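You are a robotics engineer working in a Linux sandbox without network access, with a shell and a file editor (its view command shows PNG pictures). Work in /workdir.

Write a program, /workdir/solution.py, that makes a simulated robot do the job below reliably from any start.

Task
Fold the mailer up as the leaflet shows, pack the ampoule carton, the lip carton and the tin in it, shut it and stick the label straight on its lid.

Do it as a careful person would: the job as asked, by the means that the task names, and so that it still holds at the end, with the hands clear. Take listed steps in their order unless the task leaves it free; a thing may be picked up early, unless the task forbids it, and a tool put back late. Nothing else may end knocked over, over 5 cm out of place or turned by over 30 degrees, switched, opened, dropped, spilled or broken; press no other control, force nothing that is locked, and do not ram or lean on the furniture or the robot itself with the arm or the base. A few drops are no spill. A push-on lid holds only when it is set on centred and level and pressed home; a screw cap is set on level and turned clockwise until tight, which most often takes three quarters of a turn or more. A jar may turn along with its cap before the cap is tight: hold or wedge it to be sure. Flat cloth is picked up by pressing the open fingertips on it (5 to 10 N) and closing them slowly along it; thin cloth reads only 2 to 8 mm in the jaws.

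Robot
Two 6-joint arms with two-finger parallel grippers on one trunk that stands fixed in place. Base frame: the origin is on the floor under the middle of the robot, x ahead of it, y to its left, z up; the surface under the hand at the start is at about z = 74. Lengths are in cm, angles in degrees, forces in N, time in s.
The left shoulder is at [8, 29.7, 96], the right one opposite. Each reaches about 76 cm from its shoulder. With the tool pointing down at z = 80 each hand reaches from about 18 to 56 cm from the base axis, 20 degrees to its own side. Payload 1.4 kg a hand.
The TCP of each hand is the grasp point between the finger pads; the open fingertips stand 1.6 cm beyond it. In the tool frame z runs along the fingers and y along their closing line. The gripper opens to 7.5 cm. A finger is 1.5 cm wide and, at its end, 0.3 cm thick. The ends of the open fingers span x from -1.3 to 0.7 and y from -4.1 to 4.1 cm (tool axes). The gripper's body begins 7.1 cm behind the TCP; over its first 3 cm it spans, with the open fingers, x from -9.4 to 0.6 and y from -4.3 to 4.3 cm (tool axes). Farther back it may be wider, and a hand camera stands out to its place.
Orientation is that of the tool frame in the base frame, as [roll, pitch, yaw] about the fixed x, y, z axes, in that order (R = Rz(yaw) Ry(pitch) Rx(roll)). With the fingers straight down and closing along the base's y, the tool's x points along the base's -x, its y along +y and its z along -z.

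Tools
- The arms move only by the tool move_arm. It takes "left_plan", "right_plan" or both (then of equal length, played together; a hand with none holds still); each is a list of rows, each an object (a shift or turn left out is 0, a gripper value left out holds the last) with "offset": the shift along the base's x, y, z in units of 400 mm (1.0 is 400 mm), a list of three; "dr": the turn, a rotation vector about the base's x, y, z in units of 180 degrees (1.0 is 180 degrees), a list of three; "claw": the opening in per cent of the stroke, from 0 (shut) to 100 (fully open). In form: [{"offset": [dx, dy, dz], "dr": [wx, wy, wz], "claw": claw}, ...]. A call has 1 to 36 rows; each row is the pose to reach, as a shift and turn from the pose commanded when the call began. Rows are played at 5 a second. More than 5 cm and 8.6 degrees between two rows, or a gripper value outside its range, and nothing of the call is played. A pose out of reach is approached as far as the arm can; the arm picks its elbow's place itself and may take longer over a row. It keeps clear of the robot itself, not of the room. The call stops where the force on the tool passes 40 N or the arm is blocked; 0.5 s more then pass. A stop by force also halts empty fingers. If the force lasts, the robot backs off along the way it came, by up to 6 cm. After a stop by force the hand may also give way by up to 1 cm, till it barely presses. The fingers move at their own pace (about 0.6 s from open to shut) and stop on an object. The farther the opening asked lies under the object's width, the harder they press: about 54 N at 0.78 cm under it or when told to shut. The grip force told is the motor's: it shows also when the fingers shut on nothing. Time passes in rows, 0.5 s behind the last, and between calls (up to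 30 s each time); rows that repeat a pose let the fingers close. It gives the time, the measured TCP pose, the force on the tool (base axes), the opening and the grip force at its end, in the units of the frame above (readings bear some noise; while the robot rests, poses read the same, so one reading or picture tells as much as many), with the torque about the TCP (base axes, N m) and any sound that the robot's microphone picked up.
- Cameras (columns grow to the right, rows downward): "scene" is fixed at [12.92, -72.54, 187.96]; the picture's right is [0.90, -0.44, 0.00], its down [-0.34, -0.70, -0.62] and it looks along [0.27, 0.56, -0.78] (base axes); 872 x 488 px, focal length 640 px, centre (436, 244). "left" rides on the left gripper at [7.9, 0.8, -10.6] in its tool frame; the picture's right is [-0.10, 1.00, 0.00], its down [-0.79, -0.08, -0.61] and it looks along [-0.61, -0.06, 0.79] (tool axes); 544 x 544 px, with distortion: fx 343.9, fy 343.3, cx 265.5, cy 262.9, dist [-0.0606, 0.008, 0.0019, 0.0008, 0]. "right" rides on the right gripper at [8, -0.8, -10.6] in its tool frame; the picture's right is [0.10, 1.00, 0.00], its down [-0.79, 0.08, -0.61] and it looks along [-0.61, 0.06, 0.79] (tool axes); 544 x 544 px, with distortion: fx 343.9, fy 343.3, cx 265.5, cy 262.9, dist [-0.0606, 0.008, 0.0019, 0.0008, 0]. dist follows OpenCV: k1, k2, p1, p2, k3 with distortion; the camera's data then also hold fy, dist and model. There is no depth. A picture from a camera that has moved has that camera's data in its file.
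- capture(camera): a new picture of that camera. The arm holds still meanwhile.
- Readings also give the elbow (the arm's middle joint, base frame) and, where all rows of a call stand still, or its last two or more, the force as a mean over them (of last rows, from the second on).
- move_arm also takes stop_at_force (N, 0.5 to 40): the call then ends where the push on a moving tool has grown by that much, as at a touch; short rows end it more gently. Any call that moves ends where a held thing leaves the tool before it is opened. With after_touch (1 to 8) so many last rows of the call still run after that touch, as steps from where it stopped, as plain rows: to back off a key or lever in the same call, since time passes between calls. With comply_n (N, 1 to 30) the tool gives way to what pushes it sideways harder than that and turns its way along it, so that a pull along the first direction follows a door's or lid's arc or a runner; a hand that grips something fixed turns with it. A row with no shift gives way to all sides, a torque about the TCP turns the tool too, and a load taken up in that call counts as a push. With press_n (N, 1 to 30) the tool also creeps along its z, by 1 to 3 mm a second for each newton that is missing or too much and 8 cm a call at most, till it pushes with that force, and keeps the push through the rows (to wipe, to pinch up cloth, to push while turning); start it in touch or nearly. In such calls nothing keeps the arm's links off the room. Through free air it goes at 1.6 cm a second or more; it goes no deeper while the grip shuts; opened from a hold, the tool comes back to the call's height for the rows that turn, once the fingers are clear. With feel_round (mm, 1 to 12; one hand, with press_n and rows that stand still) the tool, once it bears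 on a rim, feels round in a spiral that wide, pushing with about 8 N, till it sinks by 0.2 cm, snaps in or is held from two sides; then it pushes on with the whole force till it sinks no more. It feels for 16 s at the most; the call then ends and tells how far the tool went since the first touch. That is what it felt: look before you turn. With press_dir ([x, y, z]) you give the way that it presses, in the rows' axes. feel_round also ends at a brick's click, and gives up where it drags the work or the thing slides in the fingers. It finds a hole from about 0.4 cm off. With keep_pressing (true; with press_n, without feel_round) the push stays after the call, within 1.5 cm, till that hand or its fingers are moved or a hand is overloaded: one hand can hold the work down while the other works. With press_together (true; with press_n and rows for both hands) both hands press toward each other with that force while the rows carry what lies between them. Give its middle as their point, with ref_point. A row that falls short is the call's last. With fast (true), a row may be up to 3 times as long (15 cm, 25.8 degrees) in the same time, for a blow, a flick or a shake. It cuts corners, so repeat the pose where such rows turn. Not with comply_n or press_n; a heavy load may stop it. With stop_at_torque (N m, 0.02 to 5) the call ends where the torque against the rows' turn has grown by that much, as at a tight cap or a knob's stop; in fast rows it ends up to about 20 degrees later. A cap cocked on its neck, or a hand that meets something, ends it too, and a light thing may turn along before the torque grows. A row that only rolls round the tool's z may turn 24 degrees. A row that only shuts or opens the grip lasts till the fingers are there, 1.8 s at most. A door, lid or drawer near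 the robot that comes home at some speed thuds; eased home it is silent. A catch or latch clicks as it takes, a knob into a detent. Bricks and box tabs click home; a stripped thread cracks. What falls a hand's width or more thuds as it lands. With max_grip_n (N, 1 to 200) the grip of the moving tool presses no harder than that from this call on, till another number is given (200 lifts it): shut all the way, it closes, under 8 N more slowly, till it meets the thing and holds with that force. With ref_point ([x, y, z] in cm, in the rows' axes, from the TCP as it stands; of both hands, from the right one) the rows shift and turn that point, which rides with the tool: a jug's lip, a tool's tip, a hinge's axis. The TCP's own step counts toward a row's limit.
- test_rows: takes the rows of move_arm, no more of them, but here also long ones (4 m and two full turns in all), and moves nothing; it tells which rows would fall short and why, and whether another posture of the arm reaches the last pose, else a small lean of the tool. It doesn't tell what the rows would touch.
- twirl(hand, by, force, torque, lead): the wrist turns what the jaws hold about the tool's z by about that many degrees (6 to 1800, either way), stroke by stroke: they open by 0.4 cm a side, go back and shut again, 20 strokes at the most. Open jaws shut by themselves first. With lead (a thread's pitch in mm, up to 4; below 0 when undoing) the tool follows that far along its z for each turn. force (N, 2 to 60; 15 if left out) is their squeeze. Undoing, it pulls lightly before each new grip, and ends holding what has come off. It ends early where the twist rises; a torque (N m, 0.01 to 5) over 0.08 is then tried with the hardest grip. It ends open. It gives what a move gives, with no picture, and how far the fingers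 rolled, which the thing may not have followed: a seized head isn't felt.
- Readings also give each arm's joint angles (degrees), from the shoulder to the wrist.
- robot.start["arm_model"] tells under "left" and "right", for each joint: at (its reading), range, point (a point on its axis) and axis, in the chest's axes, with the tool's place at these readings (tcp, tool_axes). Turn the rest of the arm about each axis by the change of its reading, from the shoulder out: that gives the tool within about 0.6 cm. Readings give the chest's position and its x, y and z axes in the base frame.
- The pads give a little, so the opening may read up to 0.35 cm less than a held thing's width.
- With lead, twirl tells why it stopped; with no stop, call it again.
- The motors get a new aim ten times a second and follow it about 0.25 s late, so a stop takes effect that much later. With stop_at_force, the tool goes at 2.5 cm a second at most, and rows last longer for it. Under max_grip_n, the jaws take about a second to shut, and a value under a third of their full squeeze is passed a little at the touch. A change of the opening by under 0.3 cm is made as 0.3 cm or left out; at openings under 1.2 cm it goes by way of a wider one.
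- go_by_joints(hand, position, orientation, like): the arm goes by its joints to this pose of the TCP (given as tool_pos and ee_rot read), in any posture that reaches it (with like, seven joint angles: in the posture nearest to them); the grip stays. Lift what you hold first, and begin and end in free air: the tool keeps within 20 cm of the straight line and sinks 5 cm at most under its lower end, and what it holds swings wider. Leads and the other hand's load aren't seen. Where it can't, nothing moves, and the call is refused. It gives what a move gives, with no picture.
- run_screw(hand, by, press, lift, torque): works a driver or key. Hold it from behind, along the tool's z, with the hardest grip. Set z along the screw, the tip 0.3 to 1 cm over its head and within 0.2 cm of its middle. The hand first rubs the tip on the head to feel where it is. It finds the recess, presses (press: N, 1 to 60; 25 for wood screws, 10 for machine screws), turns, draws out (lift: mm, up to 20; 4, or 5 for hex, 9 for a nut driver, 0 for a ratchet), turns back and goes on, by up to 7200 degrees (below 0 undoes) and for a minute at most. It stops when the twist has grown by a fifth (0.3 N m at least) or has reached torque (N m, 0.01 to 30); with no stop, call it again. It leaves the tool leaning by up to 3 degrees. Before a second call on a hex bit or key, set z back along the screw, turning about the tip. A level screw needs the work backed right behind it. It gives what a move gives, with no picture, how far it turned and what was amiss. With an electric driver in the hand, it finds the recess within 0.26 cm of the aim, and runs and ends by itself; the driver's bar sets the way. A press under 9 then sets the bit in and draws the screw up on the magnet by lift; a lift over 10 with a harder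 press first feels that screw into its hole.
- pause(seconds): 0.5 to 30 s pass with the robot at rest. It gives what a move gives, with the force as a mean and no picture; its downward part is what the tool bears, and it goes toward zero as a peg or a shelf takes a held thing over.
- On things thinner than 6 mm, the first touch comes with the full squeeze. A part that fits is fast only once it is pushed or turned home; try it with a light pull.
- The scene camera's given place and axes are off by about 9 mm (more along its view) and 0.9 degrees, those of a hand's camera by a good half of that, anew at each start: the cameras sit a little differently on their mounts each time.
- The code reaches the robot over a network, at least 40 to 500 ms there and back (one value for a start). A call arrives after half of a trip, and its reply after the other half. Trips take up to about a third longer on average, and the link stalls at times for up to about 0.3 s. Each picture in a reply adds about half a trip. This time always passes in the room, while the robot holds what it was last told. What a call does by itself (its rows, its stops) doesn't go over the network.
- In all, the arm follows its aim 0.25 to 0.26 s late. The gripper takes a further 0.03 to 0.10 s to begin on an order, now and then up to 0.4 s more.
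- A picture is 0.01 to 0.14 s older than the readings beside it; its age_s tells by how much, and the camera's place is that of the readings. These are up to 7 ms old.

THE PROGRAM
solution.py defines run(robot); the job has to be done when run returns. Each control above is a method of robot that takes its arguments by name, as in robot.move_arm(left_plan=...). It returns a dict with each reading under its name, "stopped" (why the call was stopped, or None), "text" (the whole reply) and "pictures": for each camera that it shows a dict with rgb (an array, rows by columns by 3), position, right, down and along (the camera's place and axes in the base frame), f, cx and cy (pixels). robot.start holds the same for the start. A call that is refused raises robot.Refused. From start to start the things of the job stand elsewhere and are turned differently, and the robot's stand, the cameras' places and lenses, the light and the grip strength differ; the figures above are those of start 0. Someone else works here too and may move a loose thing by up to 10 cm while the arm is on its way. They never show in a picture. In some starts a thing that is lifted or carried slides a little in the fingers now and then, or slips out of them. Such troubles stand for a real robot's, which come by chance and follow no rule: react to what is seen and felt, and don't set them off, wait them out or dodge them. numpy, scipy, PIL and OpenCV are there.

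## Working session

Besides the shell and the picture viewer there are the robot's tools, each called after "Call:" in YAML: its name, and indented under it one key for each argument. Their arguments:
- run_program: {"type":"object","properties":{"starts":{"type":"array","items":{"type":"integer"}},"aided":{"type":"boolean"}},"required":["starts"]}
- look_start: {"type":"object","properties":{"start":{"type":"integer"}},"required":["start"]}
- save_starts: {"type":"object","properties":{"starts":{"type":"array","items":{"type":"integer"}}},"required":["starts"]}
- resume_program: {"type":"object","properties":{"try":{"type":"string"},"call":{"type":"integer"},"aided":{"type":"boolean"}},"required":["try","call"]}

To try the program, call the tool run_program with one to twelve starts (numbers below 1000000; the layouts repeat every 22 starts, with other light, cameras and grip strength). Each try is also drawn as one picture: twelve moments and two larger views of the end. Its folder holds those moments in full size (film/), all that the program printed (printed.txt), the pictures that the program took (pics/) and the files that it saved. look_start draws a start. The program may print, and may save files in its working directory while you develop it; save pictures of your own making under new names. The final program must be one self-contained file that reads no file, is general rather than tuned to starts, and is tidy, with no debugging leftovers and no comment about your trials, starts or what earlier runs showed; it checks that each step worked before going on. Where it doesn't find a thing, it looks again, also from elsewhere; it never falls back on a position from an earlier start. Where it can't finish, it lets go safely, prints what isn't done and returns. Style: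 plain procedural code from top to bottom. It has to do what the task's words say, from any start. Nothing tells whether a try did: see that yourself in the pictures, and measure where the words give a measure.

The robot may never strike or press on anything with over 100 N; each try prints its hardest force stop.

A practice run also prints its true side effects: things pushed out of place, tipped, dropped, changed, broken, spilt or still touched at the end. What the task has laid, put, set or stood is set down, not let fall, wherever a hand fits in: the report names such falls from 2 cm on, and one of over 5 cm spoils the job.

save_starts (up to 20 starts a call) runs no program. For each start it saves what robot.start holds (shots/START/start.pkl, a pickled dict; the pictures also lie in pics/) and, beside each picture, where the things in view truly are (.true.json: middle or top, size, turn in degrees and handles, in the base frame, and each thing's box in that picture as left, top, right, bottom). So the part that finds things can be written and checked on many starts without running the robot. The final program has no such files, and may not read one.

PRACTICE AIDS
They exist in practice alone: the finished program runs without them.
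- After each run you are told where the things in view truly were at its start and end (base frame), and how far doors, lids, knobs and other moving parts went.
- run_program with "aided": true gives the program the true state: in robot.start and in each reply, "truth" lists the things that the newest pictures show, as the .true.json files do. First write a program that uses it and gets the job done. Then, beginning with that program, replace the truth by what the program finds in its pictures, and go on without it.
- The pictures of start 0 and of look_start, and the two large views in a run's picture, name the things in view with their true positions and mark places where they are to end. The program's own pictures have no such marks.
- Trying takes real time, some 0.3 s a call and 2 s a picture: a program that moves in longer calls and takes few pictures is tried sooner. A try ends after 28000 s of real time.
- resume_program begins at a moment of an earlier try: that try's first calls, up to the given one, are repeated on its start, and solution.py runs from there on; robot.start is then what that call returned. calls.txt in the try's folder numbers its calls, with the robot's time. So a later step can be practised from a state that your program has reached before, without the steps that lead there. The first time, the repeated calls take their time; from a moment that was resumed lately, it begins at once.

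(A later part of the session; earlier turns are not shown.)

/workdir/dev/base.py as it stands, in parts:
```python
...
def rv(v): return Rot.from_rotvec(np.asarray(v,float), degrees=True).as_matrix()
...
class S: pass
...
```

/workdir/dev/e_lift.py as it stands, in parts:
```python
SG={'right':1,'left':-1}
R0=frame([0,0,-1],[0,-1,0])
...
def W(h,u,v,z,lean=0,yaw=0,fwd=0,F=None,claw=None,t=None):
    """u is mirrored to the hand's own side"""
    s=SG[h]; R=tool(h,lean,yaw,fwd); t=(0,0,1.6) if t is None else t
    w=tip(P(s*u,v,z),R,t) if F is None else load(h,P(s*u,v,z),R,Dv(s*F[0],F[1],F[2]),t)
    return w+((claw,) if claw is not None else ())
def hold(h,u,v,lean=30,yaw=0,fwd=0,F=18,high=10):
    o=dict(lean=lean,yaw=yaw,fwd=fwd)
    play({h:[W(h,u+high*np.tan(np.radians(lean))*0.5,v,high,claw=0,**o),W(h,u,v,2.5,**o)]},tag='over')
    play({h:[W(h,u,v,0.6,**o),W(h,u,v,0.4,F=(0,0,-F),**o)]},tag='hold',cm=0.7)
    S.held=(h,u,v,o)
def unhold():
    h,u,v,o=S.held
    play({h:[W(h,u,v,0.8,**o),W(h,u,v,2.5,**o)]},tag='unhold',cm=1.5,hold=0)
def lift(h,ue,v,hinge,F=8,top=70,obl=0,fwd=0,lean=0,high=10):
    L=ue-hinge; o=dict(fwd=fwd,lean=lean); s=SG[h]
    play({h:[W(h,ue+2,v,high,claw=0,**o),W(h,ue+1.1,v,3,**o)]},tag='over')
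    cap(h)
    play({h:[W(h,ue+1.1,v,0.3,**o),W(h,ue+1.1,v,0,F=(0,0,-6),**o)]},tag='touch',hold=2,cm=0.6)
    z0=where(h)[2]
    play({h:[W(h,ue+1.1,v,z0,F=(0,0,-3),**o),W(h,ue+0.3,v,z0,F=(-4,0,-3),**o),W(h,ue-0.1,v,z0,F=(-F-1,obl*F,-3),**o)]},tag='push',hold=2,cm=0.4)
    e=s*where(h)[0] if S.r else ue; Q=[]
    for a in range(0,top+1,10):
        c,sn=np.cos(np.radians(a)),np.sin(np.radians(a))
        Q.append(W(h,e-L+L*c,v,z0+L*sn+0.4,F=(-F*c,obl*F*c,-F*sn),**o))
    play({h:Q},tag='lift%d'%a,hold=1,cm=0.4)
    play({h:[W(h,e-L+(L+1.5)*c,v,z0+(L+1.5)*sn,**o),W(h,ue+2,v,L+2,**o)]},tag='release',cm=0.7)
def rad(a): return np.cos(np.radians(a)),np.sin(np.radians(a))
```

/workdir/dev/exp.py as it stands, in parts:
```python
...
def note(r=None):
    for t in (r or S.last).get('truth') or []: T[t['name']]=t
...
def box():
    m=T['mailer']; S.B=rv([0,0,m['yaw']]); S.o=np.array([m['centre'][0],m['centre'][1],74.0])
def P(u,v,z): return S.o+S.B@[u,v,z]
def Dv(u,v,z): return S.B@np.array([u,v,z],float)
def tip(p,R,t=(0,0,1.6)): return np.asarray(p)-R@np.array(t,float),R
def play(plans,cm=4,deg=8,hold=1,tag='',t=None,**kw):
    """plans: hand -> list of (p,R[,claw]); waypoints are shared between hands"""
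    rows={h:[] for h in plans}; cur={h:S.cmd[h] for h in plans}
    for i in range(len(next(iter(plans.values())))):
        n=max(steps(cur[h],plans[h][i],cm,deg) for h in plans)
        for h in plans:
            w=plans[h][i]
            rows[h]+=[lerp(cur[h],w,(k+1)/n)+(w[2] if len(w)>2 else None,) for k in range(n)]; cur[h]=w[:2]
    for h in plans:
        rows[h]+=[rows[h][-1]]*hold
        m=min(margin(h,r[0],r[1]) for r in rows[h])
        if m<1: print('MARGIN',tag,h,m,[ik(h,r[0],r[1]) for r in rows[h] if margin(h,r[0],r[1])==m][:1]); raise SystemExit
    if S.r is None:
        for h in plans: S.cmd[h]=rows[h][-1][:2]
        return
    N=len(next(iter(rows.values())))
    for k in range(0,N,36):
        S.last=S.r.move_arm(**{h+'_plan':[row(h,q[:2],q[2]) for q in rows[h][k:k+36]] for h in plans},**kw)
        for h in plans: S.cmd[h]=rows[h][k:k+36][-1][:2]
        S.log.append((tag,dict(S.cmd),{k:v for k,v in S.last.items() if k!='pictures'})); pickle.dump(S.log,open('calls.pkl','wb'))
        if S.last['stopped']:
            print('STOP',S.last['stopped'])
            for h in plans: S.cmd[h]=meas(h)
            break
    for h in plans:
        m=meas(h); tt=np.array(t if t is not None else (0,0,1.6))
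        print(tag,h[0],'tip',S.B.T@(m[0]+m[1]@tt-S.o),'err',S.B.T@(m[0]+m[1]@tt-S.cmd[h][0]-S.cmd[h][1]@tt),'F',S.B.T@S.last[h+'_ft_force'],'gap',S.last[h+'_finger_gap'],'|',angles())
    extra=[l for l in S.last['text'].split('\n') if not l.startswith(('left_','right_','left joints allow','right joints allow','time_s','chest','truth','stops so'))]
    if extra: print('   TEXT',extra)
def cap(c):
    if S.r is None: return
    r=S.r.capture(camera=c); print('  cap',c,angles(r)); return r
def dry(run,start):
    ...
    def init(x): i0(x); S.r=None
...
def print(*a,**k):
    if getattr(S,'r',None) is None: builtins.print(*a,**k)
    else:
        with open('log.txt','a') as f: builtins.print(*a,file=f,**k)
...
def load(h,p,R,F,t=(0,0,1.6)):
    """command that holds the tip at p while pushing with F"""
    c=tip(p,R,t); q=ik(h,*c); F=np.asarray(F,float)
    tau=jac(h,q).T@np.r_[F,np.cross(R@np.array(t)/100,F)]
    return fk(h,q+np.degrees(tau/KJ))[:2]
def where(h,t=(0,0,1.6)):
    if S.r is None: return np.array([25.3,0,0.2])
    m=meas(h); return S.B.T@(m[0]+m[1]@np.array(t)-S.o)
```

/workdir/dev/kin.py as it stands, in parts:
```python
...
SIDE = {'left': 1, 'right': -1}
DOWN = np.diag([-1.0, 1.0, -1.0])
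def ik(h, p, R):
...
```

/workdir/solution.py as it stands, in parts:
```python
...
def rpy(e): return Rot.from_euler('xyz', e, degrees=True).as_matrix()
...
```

```bash
cd /workdir
python3 - <<'E'
s=open('dev/e_lift.py').read()
a=s.index('def lift('); b=s.index('def rad(')
s=s[:a]+'''def lift(h,ue,v,hinge,F=8,top=50,fwd=0,lean=0,high=10,yaw=0):
    L=ue-hinge; o=dict(fwd=fwd,lean=lean,yaw=yaw); s=SG[h]
    play({h:[W(h,ue+2,v,high,claw=0,**o),W(h,ue+1.2,v,2.5,**o)]},tag='over')
    cap(h)
    play({h:[W(h,ue+1.2,v,0.3,**o),W(h,ue+1.2,v,-0.1,F=(0,0,-7),**o)]},tag='touch',hold=2,cm=0.6)
    z0=where(h)[2]
    play({h:[W(h,ue+1.2,v,z0,F=(-3,0,-4),**o),W(h,ue,v,z0,F=(-12,0,-4),**o),W(h,ue,v,z0,F=(-F,0,-4),**o)]},tag='push',hold=1,cm=0.6)
    e=s*where(h)[0] if S.r else ue; Q=[]
    for a in np.linspace(0,top,4):
        c,sn=rad(a)
        Q.append(W(h,e-L+L*c,v,z0+L*sn+0.5,F=(-F*c,0,-F*sn*0.3),**o))
    play({h:Q},tag='lift%d'%a,hold=1,cm=1.2)
    play({h:[W(h,e-L+(L+2)*c,v,z0+(L+1.5)*sn,**o),W(h,ue+2,v,L+1,**o)]},tag='release',cm=1.5)
'''+s[b:]
open('dev/e_lift.py','w').write(s)
E
cat dev/base.py dev/kin.py dev/exp.py dev/e_lift.py > solution.py; cat >> solution.py <<'E'
def run(robot):
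    init(robot); note(); box(); h='left'; Y=15
    hold('right',7.5,3,lean=40,F=24)
    lift(h,15,8.5,10,fwd=15)
    play({h:[W(h,17.5,8.5,3,40,Y),W(h,16.5,8.5,0.3,45,Y),W(h,16,8.5,0,45,Y,F=(0,0,-2)),W(h,13,8.9,0,52,Y,F=(-2,0,-1)),W(h,11.2,9,0.2,55,Y,F=(-2,0,0))]},tag='under',cm=1)
    cap('scene')
    play({h:[W(h,11,9,1.8,55,Y)]},tag='raise',cm=0.5)
    play({h:[W(h,8.5,9,2,55,Y)]},tag='in',cm=0.7)
    cap('right')
    def at(a,r=3.9,lean=55):
        c,s=rad(a); return W(h,8.3,5.65+r*c+0.5*s,r*s+0.5,lean,Y)
    for A in (45,70,90,110):
        play({h:[at(A-10),at(A)]},tag='arc%d'%A,cm=0.7)
    cap('right'); cap('scene')
    play({h:[at(90),at(70),at(50),at(35)]},tag='back',cm=1)
    unhold(); hold('right',14,-2.5,lean=35,F=24,high=3)
    for A in (70,100,130,150,165,185):
        play({h:[at(A-15),at(A)]},tag='arc%d'%A,cm=0.7)
    cap('right'); cap('scene')
    play({h:[at(a) for a in range(165,44,-20)]},tag='back',cm=1)
    play({h:[W(h,17,9,5,50,Y)]},tag='away',cm=1)
    cap('right'); cap('scene')
if __name__=='__main__': dry(run,1)
E
python3 solution.py
```

```text
dry ok
```

Call:
run_program:
  starts: [1]
  aided: true

```text
start 1: the program ran to its end; ended at 64 s after 35 calls; force stops 0; side effects: gift right side is still touched; picture: runs/021_start1/film.png
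truly, at the start (base frame, cm): mailer middle [40.7, -3.7, 74.1], turned -99.0 degrees; ampoule carton middle [54.5, 28.5, 75.2], turned -88.0 degrees; mailer inside top [41.1, -3.8, 74.3], turned -99.0 degrees; lip carton middle [36.5, 28.5, 75.2], turned -88.0 degrees; tin middle [43.8, 28.5, 75.2], turned -90.0 degrees; label middle [47.0, -42.6, 81.5], turned -90.0 degrees; label feeder middle [51.3, -42.6, 77.7], turned -90.0 degrees; mailer right inner wall middle [37.5, -24.7, 74.1], turned to 0.0 degrees (shut 90.0, open 0.0); mailer right wall top middle [38.1, -21.0, 74.1], turned to 0.0 degrees (shut 90.0, open 0.0); goods tray middle [47.0, 28.5, 74.6], turned -90.0 degrees; mailer right outer wall middle [38.7, -17.3, 74.1], turned to -0.0 degrees (shut 90.0, open 0.0); mailer right front ear middle [30.0, -14.8, 74.1], turned to -0.0 degrees (shut 90.0, open 0.0); mailer right back ear middle [47.6, -17.4, 74.1], turned to 0.0 degrees (shut 90.0, open 0.0); mailer left inner wall middle [43.9, 17.2, 74.1], turned to 0.0 degrees (shut 90.0, open 0.0); mailer left front ear middle [33.8, 10.0, 74.1], turned to -0.0 degrees (shut 90.0, open 0.0); mailer left wall top middle [43.4, 13.6, 74.1], turned to 0.0 degrees (shut 90.0, open 0.0)
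truly, at the end (base frame, cm): mailer middle [42.8, -3.6, 74.1], turned -111.0 degrees; ampoule carton middle [54.5, 28.5, 75.2], turned -88.0 degrees; mailer inside top [43.2, -3.8, 74.3], turned -111.0 degrees; lip carton middle [36.5, 28.5, 75.2], turned -88.0 degrees; tin middle [43.8, 28.5, 75.2], turned -90.0 degrees; label middle [47.0, -42.6, 81.5], turned -90.0 degrees; mailer right wall top middle [36.7, -20.0, 74.1], turned to 0.9 degrees (shut 90.0, open 0.0); mailer right outer wall middle [38.0, -16.5, 74.1], turned to -0.1 degrees (shut 90.0, open 0.0); mailer right inner wall middle [35.4, -23.4, 74.2], turned to -0.0 degrees (shut 90.0, open 0.0); mailer left wall top middle [49.0, 12.7, 74.2], turned to -0.0 degrees (shut 90.0, open 0.0); mailer left inner wall middle [50.3, 16.2, 74.2], turned to -0.0 degrees (shut 90.0, open 0.0); mailer left outer wall middle [47.7, 9.3, 74.2], turned to 0.0 degrees (shut 90.0, open 0.0); mailer right front ear middle [30.1, -12.2, 74.2], turned to 1.3 degrees (shut 90.0, open 0.0); mailer left back ear middle [55.3, 4.2, 76.0], turned to 47.1 degrees (shut 90.0, open 0.0); mailer right back ear middle [46.8, -18.5, 74.2], turned to 1.3 degrees (shut 90.0, open 0.0); mailer left front ear middle [38.9, 11.2, 74.2], turned to -0.0 degrees (shut 90.0, open 0.0)
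truly, parts that move: mailer right inner wall turns from 90 (shut) to 0 (open) degrees: 0 at the start, 0 to 0 on the way, -0 at the end; mailer right wall top turns from 90 (shut) to 0 (open) degrees: 0 at the start, 0 to 0.9 on the way, 0.9 at the end; mailer right outer wall turns from 90 (shut) to 0 (open) degrees: -0 at the start, -0.1 to 2.9 on the way, -0.1 at the end; mailer right front ear turns from 90 (shut) to 0 (open) degrees: -0 at the start, -0 to 1.3 on the way, 1.3 at the end; mailer right back ear turns from 90 (shut) to 0 (open) degrees: 0 at the start, 0 to 2.2 on the way, 1.3 at the end; mailer left inner wall turns from 90 (shut) to 0 (open) degrees: 0 at the start, 0 to 0 on the way, -0 at the end; mailer left front ear turns from 90 (shut) to 0 (open) degrees: -0 at the start, -0 to -0 on the way, -0 at the end; mailer left wall top turns from 90 (shut) to 0 (open) degrees: 0 at the start, 0 to 0 on the way, -0 at the end
```

```bash
/workdir/dev/lg
```

```text
runs/021_start1
over r tip [7.34 3.24 3.24] err [-0.16 0.24 0.74] F [1.1 0.07 2.6 ] | [40.7, -3.7, 74.1] -99.0 t0 
hold r tip [ 8.17 2.95 -0.11] err [-5.41 3.72 7.15] F [-0.11 -1.84 23.1 ] | [40.7, -3.7, 74.1] -99.0 t0 
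over l tip [-16.43 9.03 3.28] err [-0.23 0.53 0.78] F [2.09 6.61 0.7 ] | [40.7, -3.7, 74.1] -99.0 t0 
 cap left [40.7, -3.7, 74.1] -99.0 t0 
touch l tip [-16.3 8.3 0.12] err [0.42 1.95 2.69] F [0.61 3.84 8.7 ] | [40.7, -3.7, 74.1] -99.0 t0 
push l tip [-14.7 8.14 0.22] err [-4.78 0.55 0.76] F [-10.11 -5.85 5.1 ] | [40.7, -3.7, 74.1] -99.0 t0 
lift50 l tip [-13.8 8.2 3.38] err [-4.27 -0.01 -0.87] F [-5.62 0.93 1.6 ] | [40.7, -3.8, 74.1] -99.0 t0 lbe:35
release l tip [-16.95 8.51 5.28] err [ 0.05 0.01 -0.72] F [ 3.31 12.37 -1.2 ] | [40.7, -3.8, 74.1] -99.0 t0 lbe:12
under l tip [-11.64 9.48 0.67] err [-1.22 0.78 0.17] F [-3.38 5.34 -0.3 ] | [40.7, -3.8, 74.1] -99.0 t0 lbe:40
 cap scene [40.7, -3.8, 74.1] -99.0 t0 lbe:40
raise l tip [-11.71 9.1 0.65] err [-0.71 0.1 -1.15] F [-1.63 3.28 -2.5 ] | [40.7, -3.8, 74.1] -99.0 t0 lbe:39
in l tip [-10.26 9.1 0.56] err [-1.76 0.1 -1.44] F [-4.48 5.26 -3.7 ] | [40.7, -3.8, 74.1] -99.0 t0 lbe:52
 cap right [40.7, -3.8, 74.1] -99.0 t0 lbe:52
arc45 l tip [-10.22 9.03 1.06] err [-1.92 0.27 -2.2 ] F [-4.58 7.17 -5.3 ] | [40.7, -3.8, 74.3] -99.0 t1 bw:2 lbe:53 rbe:1 rfe:1 row:2
arc70 l tip [-10.31 8.24 1.77] err [-2.01 0.78 -2.39] F [-3.15 7.09 -5.9 ] | [40.7, -3.8, 74.6] -99.0 t2 bw:2 lbe:53 rbe:2 row:3
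arc90 l tip [-9.61 6.62 3.01] err [-1.31 0.47 -1.39] F [-2.14 5.84 -3.9 ] | [40.7, -3.8, 74.1] -99.0 t0 lbe:95 rbe:1 row:1
arc110 l tip [-9.05 4.97 2.96] err [-0.75 0.19 -1.2 ] F [-1.57 4.81 -2.9 ] | [40.7, -3.8, 74.1] -99.0 t0 lbe:86 rbe:1 rfe:1 row:1
 cap right [40.7, -3.8, 74.1] -99.0 t0 lbe:86 rbe:1 rfe:1 row:1
 cap scene [40.7, -3.8, 74.1] -99.0 t0 lbe:86 rbe:1 rfe:1 row:1
back l tip [-8.24 8.25 3.63] err [ 0.06 -0.88 0.9 ] F [-1.35 -8.72 3.6 ] | [42.5, -3.5, 74.1] -108.0 t0 lbe:88 rbe:1 rfe:1
unhold r tip [7.78 2.68 1.72] err [ 0.28 -0.32 -0.78] F [ 0.71 0.01 -2.2 ] | [42.8, -3.6, 74.2] -111.0 t0 lbe:47 rbe:1 rfe:1
over r tip [14.17 -2.37 2.38] err [ 0.17 0.13 -0.12] F [ 0.17 2.76 -0.7 ] | [42.8, -3.6, 74.2] -111.0 t0 lbe:47 rbe:1 rfe:1
hold r tip [14.8 -2.49 -0.1 ] err [-4.18 2.15 4.82] F [ 1.82 -2.55 23.7 ] | [42.8, -3.6, 74.1] -111.0 t0 lbe:47 rbe:1 rfe:1 rwt:1
arc70 l tip [-8.38 7.28 3.83] err [-0.08 -0.18 -0.34] F [-0.17 4.93 -2.2 ] | [42.8, -3.6, 74.1] -111.0 t0 lbe:47 rbe:1 rfe:1 rwt:1
arc100 l tip [-8.49 5.27 3.79] err [-0.19 -0.19 -0.55] F [-1.09 4.99 -2.4 ] | [42.8, -3.6, 74.1] -111.0 t0 lbe:47 rbe:1 rfe:1 rwt:1
arc130 l tip [-8.47 3.28 2.94] err [-0.17 -0.24 -0.54] F [-0.95 4.71 -2.7 ] | [42.8, -3.6, 74.1] -111.0 t0 lbe:47 rbe:1 rfe:1 rwt:1
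arc150 l tip [-8.52 2.26 2.03] err [-0.22 -0.26 -0.42] F [-0.38 4.29 -1.7 ] | [42.8, -3.6, 74.1] -111.0 t0 lbe:47 rbe:1 rfe:1 rwt:1
arc165 l tip [-8.37 2.17 1.7 ] err [-0.07 0.16 0.19] F [-1.25 3.45 -0.2 ] | [42.8, -3.6, 74.1] -111.0 t0 lbe:47 rbe:1 rfe:1 rwt:1
arc185 l tip [-8.39 2.13 1.06] err [-0.09 0.41 0.9 ] F [-0.93 -0.55 2.4 ] | [42.8, -3.6, 74.1] -111.0 t0 lbe:47 rbe:1 rfe:1 rwt:1
 cap right [42.8, -3.6, 74.1] -111.0 t0 lbe:47 rbe:1 rfe:1 rwt:1
 cap scene [42.8, -3.6, 74.1] -111.0 t0 lbe:47 rbe:1 rfe:1 rwt:1
back l tip [-8.11 8.68 3.84] err [ 0.19 -0.08 0.59] F [ 0.55 -5.38 1.7 ] | [42.8, -3.6, 74.1] -111.0 t0 lbe:47 rbe:1 rfe:1 rwt:1
away l tip [-16.67 9.18 5.47] err [0.33 0.18 0.47] F [ 0.91 -7.04 0.5 ] | [42.8, -3.6, 74.1] -111.0 t0 lbe:47 rbe:1 rfe:1 rwt:1
 cap right [42.8, -3.6, 74.1] -111.0 t0 lbe:47 rbe:1 rfe:1 rwt:1
 cap scene [42.8, -3.6, 74.1] -111.0 t0 lbe:47 rbe:1 rfe:1 rwt:1
000_left.png 000_right.png 000_scene.png 005_left.png 014_scene.png 017_right.png 023_right.png 024_scene.png 038_right.png 039_scene.png 043_right.png 044_scene.png 
```

```bash
cd /workdir
cat > dev/coll.py <<'E'
def chain(*rows):
    out = []
    for link, a, b, r, n in rows:
        out += [(link, *(np.array(a) * (1 - t) + np.array(b) * t), r) for t in np.linspace(0, 1, n)]
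    return np.array(out)
BALLS = chain((0, (0, 0, 0), (0, 0, 26.4), 4.2, 5), (1, (0, 0, 0), (2.3, 0, 6), 5.5, 2), (1, (4, 0, 7), (21, 0, 5), 3.2, 7), (1, (24.6, 0, 6), (24.6, 0, 6), 4.6, 1),
              (2, (0.4, 0, 6), (4.5, 0, 2.6), 2.9, 3), (2, (5, 0, 0), (7.2, 0, -1.2), 2.8, 2), (2, (7.5, 0, 1), (7.5, 0, 2.4), 2.6, 2),
              (3, (-4.4, 0, -18), (-4.4, 0, -12), 3.0, 3), (3, (-8.2, -3.1, -8.6), (-0.6, -3.1, -8.6), 1.8, 4), (3, (-8.2, 3.1, -8.6), (-0.6, 3.1, -8.6), 1.8, 4),
              (3, (-8.2, 0, -8.6), (-0.6, 0, -8.6), 1.8, 2), (3, (1, 0, -11.5), (6, 0, -11.5), 1.2, 3), (3, (8.5, 0, -11.4), (8.5, 0, -11.4), 2.2, 1))
def links(h, q):
    s = SIDE[h]
    R = rv([0, 0, -s * q[0]]); p = np.array([6, 30 * s, 96.0]) + R @ [2, 0, 0]
    R = R @ rv([0, q[1], 0]); F = [(p, R)]; p = p + R @ [0, 0, 26.4]
    R = R @ rv([0, q[2] - 90, 0]); F.append((p, R)); p = p + R @ [24.5, 0, 6]
    R = R @ rv([0, q[3] - 90, 0]); p = p + R @ [0, 0, -7.4]; F.append((p, R))
    R = R @ rv([s * (q[4] - 90), 0, 0]) @ rv([0, 0, s * q[5]]) @ DOWN; F.append((p + R @ [4.4, 0, 16.63], R))
    return F
def balls(h, p, R):
    F = links(h, ik(h, p, R)); k = BALLS[:, 0].astype(int)
    return np.array([f[0] for f in F])[k] + np.einsum('nij,nj->ni', np.array([f[1] for f in F])[k], BALLS[:, 1:4])
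def arm_gap(a, b):
    D = np.linalg.norm(a[:, None] - b[None], axis=2) - BALLS[:, 4][:, None] - BALLS[:, 4][None]
    return D.min()
def beam_gap(a):
    d = np.hypot(np.maximum(a[:, 0] - 16.3, 0), np.maximum(a[:, 2] - 88.7, 0)) - BALLS[:, 4]
    return d[7:].min()
E
python3 - <<'E'
s=open('dev/exp.py').read()
s=s.replace("""    if S.r is None:
        for h in plans: S.cmd[h]=rows[h][-1][:2]
        return
""","""    N=len(next(iter(rows.values()))); g=99; bm=99
    for k in range(N):
        B={h:balls(h,*(rows[h][k][:2] if h in plans else S.cmd[h])) for h in SIDE}
        g=min(g,arm_gap(B['left'],B['right'])); bm=min([bm]+[beam_gap(B[h]) for h in plans])
    if g<1.5 or bm<1: print('CLOSE',tag,'arms %.1f beam %.1f'%(g,bm))
    if S.r is None:
        for h in plans: S.cmd[h]=rows[h][-1][:2]
        return
""")
s=s.replace("    if extra: print('   TEXT',extra)\n","    if extra: print('   TEXT',extra)\n    if 'out of reach' in S.last['text']: raise SystemExit\n")
open('dev/exp.py','w').write(s)
E
cat > dev/e3.py <<'E'
def sync():
    for c in ('scene',): cap(c)
    box()
def back_ear(h):
    g='left' if h=='right' else 'right'
    hold(g,5,3.5,lean=40,F=24,high=6)
    lift(h,15,8.5,10,fwd=15,high=7)
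    Y=15
    play({h:[W(h,17.5,8.5,3,40,Y),W(h,16.5,8.5,0.3,45,Y),W(h,16,8.5,0,45,Y,F=(0,0,-2)),W(h,13,8.7,0.1,45,Y,F=(-2,0,0))]},tag='under',cm=1)
    def at(a,r=3.5):
        c,s=rad(a); return W(h,10+r*c+0.4*s,8.7,r*s+0.5*s+0.1,45,Y)
    play({h:[at(a) for a in range(30,181,15)]+[W(h,6.5,8.7,0.7,45,Y,F=(0,0,-4))]},tag='fold',cm=1)
    play({h:[at(150,4),at(120,5),at(90,6.5),W(h,14,8,9,30,Y)]},tag='release',cm=1.5)
    unhold()
def front_wall():
    h,g='right','left'
    hold(g,4,3.8,lean=35,yaw=-20,F=24,high=4)
    u=3.5; L=6.8; F=8
    def Wf(v,z,fwd,F=None):
        R=S.B@rv([fwd,0,0])@rv([0,12,0])@rv([0,0,90])@R0
        return tip(P(u,v,z),R) if F is None else load(h,P(u,v,z),R,Dv(0,F[0],F[1]))
    play({h:[W(h,14,-6,11),Wf(-13,8,0),Wf(-13.6,2.5,0)]},tag='over')
    cap(h)
    play({h:[Wf(-13.6,0.3,0),Wf(-13.6,-0.1,0,(0,-7))]},tag='touch',hold=2,cm=0.6)
    z0=where(h)[2]
    play({h:[Wf(-13.6,z0,0,(3,-4)),Wf(-12.45,z0,0,(12,-4)),Wf(-12.45,z0,0,(F,-4))]},tag='push',cm=0.6)
    e=where(h)[1] if S.r else -12.45; Q=[]
    for a in np.linspace(0,50,4):
        c,s=rad(a); Q.append(Wf(e+L-L*c,z0+L*s+0.5,0,(F*c,-F*s*0.3)))
    play({h:Q},tag='lift',cm=1.6)
    play({h:[Wf(e+L-(L+2)*c,z0+(L+1.5)*s,0),Wf(-14.2,5,0)]},tag='release',cm=1.5)
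    play({h:[Wf(-14.2,0.4,15),Wf(-12,0.6,25)]},tag='under',cm=1)
    def at(a,r=5.2,fwd=35):
        c,s=rad(a); return Wf(-5.65-r*c-0.4*s,r*s+0.5*s+0.1,fwd)
    play({h:[at(25,6.2,30),at(45,5.5),at(60)]},tag='arc',cm=1)
    play({h:[at(a) for a in range(75,121,15)]},tag='arc',cm=1)
    play({h:[at(a,4.8) for a in range(135,181,15)]+[Wf(-1,0.9,35,(0,-6))]},tag='arc',cm=1)
    play({h:[at(150,4.8),at(120,5),at(90,5.5,30),at(70,6,20),Wf(-9,9,10)]},tag='release',cm=1.5)
    play({h:[W(h,14,-6,11)]},tag='away')
def front_ear(h):
    def at(a,z=2.5,r=3.4,F=None):
        c,s=rad(a); return W(h,10+r*c+0.45*s,-5.65+r*s-0.45*c,z,0,-np.interp(a,[0,170],[-55,75]),F=F)
    play({h:[W(h,14,-7,10,0,claw=0),at(-30,9),at(-30)]},tag='down',cm=2)
    for A in (45,90,135,180,195):
        play({h:[at(A-30),at(A-15),at(A)]},tag='ear%d'%A,cm=1)
    play({h:[at(170),at(140),at(110,4),at(80,6),at(70,9),W(h,14,-4,11,0)]},tag='release',cm=1.5)
def run(robot):
    init(robot); note(); box()
    back_ear('right'); back_ear('left'); sync()
    play({'left':[W('left',12,0,10,20)],'right':[W('right',14,-2,11,10)]},tag='park')
    front_wall()
    front_ear('right'); sync()
    unhold(); play({'left':[W('left',12,0,11,20)]},tag='park')
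    hold('right',4,3,lean=35,F=15,high=10)
    front_ear('left'); sync()
if __name__=='__main__': dry(run,1)
E
cat dev/base.py dev/kin.py dev/coll.py dev/exp.py dev/e_lift.py dev/e3.py > solution.py; python3 solution.py
```

```text
MARGIN over left -99.0 [None]
```

```bash
cd /workdir && sed -i 's/hold(g,5,3.5,lean=40,F=24,high=6)/hold(g,5,3.5,lean=30,fwd=12,F=24,high=7)/; s/hold(g,4,3.8,lean=35,yaw=-20,F=24,high=4)/hold(g,4,3.8,lean=25,fwd=5,F=24,high=4)/' dev/e3.py && sed -i "s/if m<1: print('MARGIN',tag,h,m,\(.*\)); raise SystemExit/if m<1: print('MARGIN',tag,h,m,[k for k,r in enumerate(rows[h]) if margin(h,r[0],r[1])<1],len(rows[h]),\1); raise SystemExit/" dev/exp.py && cat > dev/mk <<'E'
#!/bin/bash
cd /workdir; cat dev/base.py dev/kin.py dev/coll.py dev/exp.py dev/e_lift.py "$@" > solution.py; python3 solution.py
E
chmod +x dev/mk; dev/mk dev/e3.py
```

```text
dry ok
```

Call:
run_program:
  starts: [1]
  aided: true

```text
start 1: the program ran to its end; ended at 163 s after 60 calls; force stops 0; side effects: gift is still touched; gift right back ear is still touched; picture: runs/022_start1/film.png
truly, at the start (base frame, cm): mailer middle [40.7, -3.7, 74.1], turned -99.0 degrees; ampoule carton middle [54.5, 28.5, 75.2], turned -88.0 degrees; mailer inside top [41.1, -3.8, 74.3], turned -99.0 degrees; lip carton middle [36.5, 28.5, 75.2], turned -88.0 degrees; tin middle [43.8, 28.5, 75.2], turned -90.0 degrees; label middle [47.0, -42.6, 81.5], turned -90.0 degrees; label feeder middle [51.3, -42.6, 77.7], turned -90.0 degrees; mailer right inner wall middle [37.5, -24.7, 74.1], turned to 0.0 degrees (shut 90.0, open 0.0); mailer right wall top middle [38.1, -21.0, 74.1], turned to 0.0 degrees (shut 90.0, open 0.0); goods tray middle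 [47.0, 28.5, 74.6], turned -90.0 degrees; mailer right outer wall middle [38.7, -17.3, 74.1], turned to -0.0 degrees (shut 90.0, open 0.0); mailer right front ear middle [30.0, -14.8, 74.1], turned to -0.0 degrees (shut 90.0, open 0.0); mailer right back ear middle [47.6, -17.4, 74.1], turned to 0.0 degrees (shut 90.0, open 0.0); mailer left inner wall middle [43.9, 17.2, 74.1], turned to 0.0 degrees (shut 90.0, open 0.0); mailer left front ear middle [33.8, 10.0, 74.1], turned to -0.0 degrees (shut 90.0, open 0.0); mailer left wall top middle [43.4, 13.6, 74.1], turned to 0.0 degrees (shut 90.0, open 0.0)
truly, at the end (base frame, cm): mailer middle [41.9, -4.2, 74.1], turned -93.0 degrees; ampoule carton middle [54.5, 28.5, 75.2], turned -88.0 degrees; mailer inside top [42.3, -4.3, 74.3], turned -93.0 degrees; tin middle [43.8, 28.5, 75.2], turned -90.0 degrees; label middle [47.0, -42.6, 81.5], turned -90.0 degrees; mailer right back ear middle [50.3, -15.2, 76.6], turned to 75.9 degrees (shut 90.0, open 0.0); mailer back wall middle [50.9, -4.6, 74.1], turned to 0.0 degrees (shut 90.0, open 0.0); mailer right outer wall middle [41.3, -18.0, 74.2], turned to 0.3 degrees (shut 90.0, open 0.0); mailer right wall top middle [41.1, -21.7, 74.2], turned to -0.1 degrees (shut 90.0, open 0.0); mailer left outer wall middle [42.5, 9.5, 74.2], turned to 0.4 degrees (shut 90.0, open 0.0); mailer left wall top middle [42.6, 13.2, 74.2], turned to -0.1 degrees (shut 90.0, open 0.0); mailer left front ear middle [33.5, 8.6, 74.2], turned to 0.0 degrees (shut 90.0, open 0.0); mailer front wall middle [32.9, -3.8, 74.2], turned to 0.0 degrees (shut 90.0, open 0.0); mailer right front ear middle [32.4, -16.3, 74.2], turned to 0.0 degrees (shut 90.0, open 0.0); mailer left inner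 wall middle [42.8, 16.9, 74.2], turned to -0.1 degrees (shut 90.0, open 0.0); mailer lid middle [59.8, -5.0, 74.2], turned to 0.0 degrees (shut 90.0, open 0.0)
truly, parts that move: mailer right inner wall turns from 90 (shut) to 0 (open) degrees: 0 at the start, 0 to 0 on the way, -0 at the end; mailer right wall top turns from 90 (shut) to 0 (open) degrees: 0 at the start, -0.1 to 0 on the way, -0.1 at the end; mailer right outer wall turns from 90 (shut) to 0 (open) degrees: -0 at the start, -0 to 0.4 on the way, 0.3 at the end; mailer right front ear turns from 90 (shut) to 0 (open) degrees: -0 at the start, -0 to -0 on the way, 0 at the end; mailer right back ear turns from 90 (shut) to 0 (open) degrees: 0 at the start, -0.1 to 172 on the way, 75.9 at the end; mailer left inner wall turns from 90 (shut) to 0 (open) degrees: 0 at the start, -0.1 to 0 on the way, -0.1 at the end; mailer left front ear turns from 90 (shut) to 0 (open) degrees: -0 at the start, -0 to -0 on the way, 0 at the end; mailer left wall top turns from 90 (shut) to 0 (open) degrees: 0 at the start, -0.1 to 0 on the way, -0.1 at the end
```

```bash
/workdir/dev/lg | sed -e 's/err \[[^]]*\] //'
```

```text
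runs/022_start1
over l tip [-5.09 3.02 2.76] F [-1.48 -4.69 1.5 ] | [40.7, -3.7, 74.1] -99.0 t0 
hold l tip [-5.74 2.51 -0.23] F [ 0.23 0.44 23.1 ] | [40.7, -3.7, 74.1] -99.0 t0 
over r tip [16.16 8.82 3.48] F [0.04 1.02 2.8 ] | [40.7, -3.7, 74.1] -99.0 t0 
 cap right [40.7, -3.7, 74.1] -99.0 t0 
touch r tip [16.38 8.25 0.05] F [ 0.7 -3.13 7.7 ] | [40.7, -3.7, 74.1] -99.0 t0 
push r tip [14.64 8.22 0.19] F [10.12 -3.16 5.6 ] | [40.7, -3.7, 74.1] -99.0 t0 
lift50 r tip [13.54 8.24 3.52] F [6.66 0.14 0.4 ] | [40.8, -3.7, 74.1] -98.0 t0 rbe:38
release r tip [16.92 8.55 5.42] F [-1.72 1.25 -2.2 ] | [40.8, -3.7, 74.1] -98.0 t0 rbe:14
under r tip [13.17 8.58 0.3 ] F [ 2.74 -2.6 2.3 ] | [40.8, -3.7, 74.1] -98.0 t0 rbe:29
fold r tip [6.5 8.64 0.82] F [ 1.05 -2.16 3.5 ] | [40.8, -3.7, 74.1] -98.0 t0 rbe:172
release r tip [13.82 7.54 8.35] F [-1.27 -0.3 -1.7 ] | [40.8, -3.7, 74.1] -98.0 t0 rbe:93
unhold l tip [-5.34 3.03 1.56] F [ 0.23 0.44 -2.2 ] | [40.8, -3.7, 74.1] -98.0 t0 rbe:93
over r tip [4.79 3.54 2.99] F [1.27 0.3 1.7 ] | [40.8, -3.7, 74.1] -98.0 t0 rbe:93
hold r tip [ 5.71 2.99 -0.04] F [ 0.14 -1.5 23. ] | [40.8, -3.7, 74.1] -98.0 t0 rbe:81
over l tip [-16.2 8.85 3.29] F [-0.33 0.15 1.3 ] | [40.8, -3.7, 74.1] -98.0 t0 rbe:81
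 cap left [40.8, -3.7, 74.1] -98.0 t0 rbe:81
touch l tip [-16.34 8.34 0.11] F [-0.44 4.69 8.1 ] | [40.8, -3.7, 74.1] -98.0 t0 rbe:81
push l tip [-14.72 8.35 0.23] F [-10.37 -4.17 4. ] | [40.8, -3.7, 74.1] -98.0 t0 rbe:81
lift50 l tip [-14.03 8.39 3.01] F [-6.29 2.65 -0.7 ] | [40.8, -3.8, 74.1] -98.0 t0 lbe:30 rbe:81
release l tip [-16.83 8.36 5.38] F [0.25 0.34 0. ] | [40.8, -3.8, 74.1] -98.0 t0 lbe:10 rbe:80
under l tip [-14.44 8.63 0.04] F [-7.58 4.37 0.4 ] | [40.8, -3.8, 74.1] -99.0 t0 lbe:9 rbe:80
fold l tip [-6.74 8.77 0.61] F [-0.25 -0.34 3.7 ] | [40.8, -3.8, 74.1] -99.0 t0 lbe:172 rbe:80
release l tip [-13.74 7.62 7.97] F [ 1.18 -1.03 -2.1 ] | [40.8, -3.8, 74.1] -99.0 t0 lbe:92 rbe:80
unhold r tip [5.45 3.17 1.58] F [ 0.05 -0.3 -4.9 ] | [40.8, -3.8, 74.2] -99.0 t0 lbe:92 rbe:80
 cap scene [40.8, -3.8, 74.2] -99.0 t0 lbe:92 rbe:80
park l tip [-11.9 0.26 9.51] F [ 0.76 6.7 -0.5 ] | [40.8, -3.8, 74.2] -99.0 t0 lbe:92 rbe:80
park r tip [13.84 -2.4 10.45] F [-1. 0.55 -1.7 ] | [40.8, -3.8, 74.2] -99.0 t0 lbe:92 rbe:80
over l tip [-4.43 3.74 3.06] F [-2.7 -4.07 0.8 ] | [40.8, -3.8, 74.2] -99.0 t0 lbe:92
hold l tip [-4.77 3.37 -0.16] F [-1.12 0.03 23.7 ] | [40.8, -3.8, 74.1] -99.0 t0 lbe:92
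over r tip [ 3.24 -13.33 3.11] F [2.17 0.34 2. ] | [40.8, -3.8, 74.1] -99.0 t0 lbe:92
 cap right [40.8, -3.8, 74.1] -99.0 t0 lbe:92
touch r tip [ 3.63 -13.56 0.23] F [-0.31 0.05 8.6 ] | [40.8, -3.8, 74.1] -99.0 t0 lbe:92
push r tip [ 2.18 -7.38 1.34] F [-0.48 -0.18 1.6 ] | [41.9, -4.2, 74.1] -93.0 t0 lbe:92
lift r tip [ 3.11 -1.88 5.66] F [ 0.15 -0.28 -2.4 ] | [41.9, -4.2, 74.1] -93.0 t0 lbe:92
release r tip [ 3.57 -14.15 4.68] F [-4.1 3.5 -1.6] | [41.9, -4.2, 74.1] -93.0 t0 lbe:92
under r tip [ 3.16 -11.84 0.94] F [-0.75 0.29 1.5 ] | [41.9, -4.2, 74.1] -93.0 t0 lbe:92
arc r tip [ 3.92 -8.74 4.48] F [ 0.15 -0.28 -2.7 ] | [41.9, -4.2, 74.1] -93.0 t0 lbe:92
arc r tip [ 3.88 -3.67 5.25] F [ 2.52 -1.83 1.8 ] | [41.9, -4.2, 74.1] -93.0 t0 lbe:92
arc r tip [ 3.61 -1.3 0.65] F [-0.81 -0.63 4.2 ] | [41.9, -4.2, 74.1] -93.0 t0 lbe:92
release r tip [ 3.88 -9.08 8.38] F [-1.33 0.09 -2.8 ] | [41.9, -4.2, 74.1] -93.0 t0 lbe:92
away r tip [14.06 -5.96 11.1 ] F [ 1.17 -1.64 -0.8 ] | [41.9, -4.2, 74.1] -93.0 t0 lbe:92
down r tip [12.47 -7.28 2.91] F [-0.01 1.32 0.9 ] | [41.9, -4.2, 74.1] -93.0 t0 lbe:92
ear45 r tip [12.75 -3.39 2.51] F [ 2.17 -3.5 0.6 ] | [41.9, -4.2, 74.1] -93.0 t0 lbe:92
ear90 r tip [10.56 -2.15 2.71] F [ 2.38 -2.86 -0.1 ] | [41.9, -4.2, 74.1] -93.0 t0 lbe:92
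ear135 r tip [ 8.02 -2.72 2.77] F [ 1.28 -2.94 0.7 ] | [41.9, -4.2, 74.1] -93.0 t0 lbe:92
ear180 r tip [ 6.83 -5.31 2.14] F [-2.28 2.88 -1.3 ] | [41.9, -4.2, 74.1] -93.0 t0 lbe:92
ear195 r tip [ 6.9 -6.12 2.03] F [-3.6 3.58 -1.8 ] | [41.9, -4.2, 74.1] -93.0 t0 lbe:92
release r tip [13.86 -3.83 10.84] F [-2.12 2.5 -1. ] | [41.9, -4.2, 74.1] -93.0 t0 lbe:92
 cap scene [41.9, -4.2, 74.1] -93.0 t0 lbe:92
unhold l tip [-4.57 3.21 1.32] F [-0.02 0.3 -3.6 ] | [41.9, -4.2, 74.2] -93.0 t0 lbe:92
park l tip [-11.37 0.04 10.69] F [ 1.85 1.1 -2. ] | [41.9, -4.2, 74.2] -93.0 t0 lbe:92 rbe:80
over r tip [4. 3.47 3.4 ] F [0.19 0.11 1.7 ] | [41.9, -4.2, 74.2] -93.0 t0 lbe:92 rbe:80
hold r tip [4.51 3.12 0.07] F [ 0.21 1.71 15. ] | [41.9, -4.2, 74.1] -93.0 t0 lbe:92 rbe:76
down l tip [-12.37 -7.49 2.94] F [ 0.46 -1.18 1.4 ] | [41.9, -4.2, 74.1] -93.0 t0 rbe:76
ear45 l tip [-13.08 -3.38 2.75] F [-3.28 -4.38 0.6 ] | [41.9, -4.2, 74.1] -93.0 t0 lbe:92 rbe:76
ear90 l tip [-10.57 -1.96 2.97] F [0.55 0.93 0.7 ] | [41.9, -4.2, 74.1] -93.0 t0 lbe:92 rbe:76
ear135 l tip [-8.13 -2.75 2.84] F [-2.4 -2.03 0.1 ] | [41.9, -4.2, 74.1] -93.0 t0 lbe:92 rbe:76
ear180 l tip [-6.77 -5.29 1.95] F [ 3.17 4.57 -1. ] | [41.9, -4.2, 74.1] -93.0 t0 lbe:92 rbe:76
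ear195 l tip [-6.96 -6.26 2.07] F [ 3.57 4.49 -1.5 ] | [41.9, -4.2, 74.1] -93.0 t0 lbe:92 rbe:76
release l tip [-13.91 -3.87 10.61] F [2.23 5.12 0.2 ] | [41.9, -4.2, 74.1] -93.0 t0 rbe:76
 cap scene [41.9, -4.2, 74.1] -93.0 t0 
000_left.png 000_right.png 000_scene.png 005_right.png 022_left.png 035_scene.png 041_right.png 067_scene.png 082_scene.png 
```

```bash
cd /workdir && cat > /tmp/fr.py <<'E'
import sys; sys.path.insert(0,"/workdir")
from solution import *
import glob
for d in ['runs/020_start1','runs/020_start23','runs/020_start45','runs/020_start13','runs/022_start1']:
    L=pickle.load(open(d+'/calls.pkl','rb'))
    for h in SIDE:
        E=[];prev=None;E2=[]
        for tag,cmd,r in L:
            qc=ik(h,*cmd[h]); qm=ik(h,np.array(r[h+'_tool_pos']),rpy(r[h+'_ee_rot']))
            if prev is not None and np.abs(qc-prev).max()>1 and tag in('over','release','park','away','unhold','down','ear45','ear90','ear135','arc'):
                E.append(qm-qc)
            prev=qc
        E=np.array(E)
        print(d[5:],h,len(E),'p10',np.percentile(E,12,axis=0),'p90',np.percentile(E,88,axis=0))
E
python3 /tmp/fr.py; python3 - <<'E'
import pickle
L=pickle.load(open('/workdir/runs/022_start1/calls.pkl','rb'))
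print(L[5][2]['text'][:1500])
E
```

```text
020_start1 left 12 p10 [-0.58 -0.94 -0.43 -0.42 -0.47 -0.45] p90 [0.22 1.05 0.68 0.74 0.49 0.38]
020_start1 right 13 p10 [-0.33 -0.79 -0.66 -0.44 -0.35 -0.46] p90 [0.26 1.04 0.31 0.98 0.55 0.39]
020_start23 left 12 p10 [-0.39 -0.9  -0.59 -0.32 -0.53 -0.43] p90 [0.3  1.06 0.59 0.82 0.48 0.48]
020_start23 right 13 p10 [-0.3  -0.67 -0.33 -0.57 -0.37 -0.38] p90 [0.17 0.82 0.61 0.26 0.66 0.5 ]
020_start45 left 12 p10 [-0.44 -0.82 -0.85 -0.34 -0.41 -0.33] p90 [0.28 1.2  0.49 0.72 0.57 0.33]
020_start45 right 13 p10 [-0.38 -0.78 -0.61 -0.5  -0.37 -0.55] p90 [0.21 0.88 0.69 0.53 0.51 0.32]
020_start13 left 12 p10 [-0.34 -0.87 -0.41 -0.52 -0.48 -0.43] p90 [0.2  1.02 0.77 0.42 0.51 0.53]
020_start13 right 13 p10 [-0.3  -0.88 -0.72 -0.65 -0.48 -0.41] p90 [0.11 1.05 0.67 0.48 0.72 0.38]
022_start1 left 13 p10 [-0.41 -0.88 -0.7  -0.33 -0.31 -0.27] p90 [0.27 1.19 0.82 0.37 0.25 0.63]
022_start1 right 19 p10 [-0.27 -1.01 -0.62 -0.32 -0.31 -0.54] p90 [0.24 1.03 0.37 0.78 0.52 0.61]
time_s: 22.3
left_tool_pos: [43.89, 2.36, 75.16]
left_ee_rot: [-151.6, 8.7, 176.9]
left_ft_force: [0.3, 0.4, 23.6]
left_moment: [-0.08, -0.02, -0.02]
left_finger_gap: 0.0
left_grasp_force: 40.6
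left_joint angles: [26.2, 51.1, 0.0, 90.2, 19.2, 67.3, 24.8]
left_elbow: [26.19, 20.1, 112.59]
right_tool_pos: [46.34, -18.27, 79.07]
right_ee_rot: [-178.5, 14.1, 171.8]
right_ft_force: [-0.9, -6.6, 0.4]
right_moment: [-0.16, -0.07, 0.09]
right_finger_gap: 0.0
right_grasp_force: 35.4
right_joint angles: [16.6, 40.2, 0.0, 93.8, 33.9, 97.3, 24.3]
right_elbow: [24.2, -24.6, 116.19]
right joints allow a turn about the tool's z of: [90.0, -150.0]
chest position: [-0.04, -0.02, 96.01]
chest axes: [[1.0, 0.0, 0.0004], [0.0, 1.0, 0.0001], [-0.0004, -0.0001, 1.0]]
```

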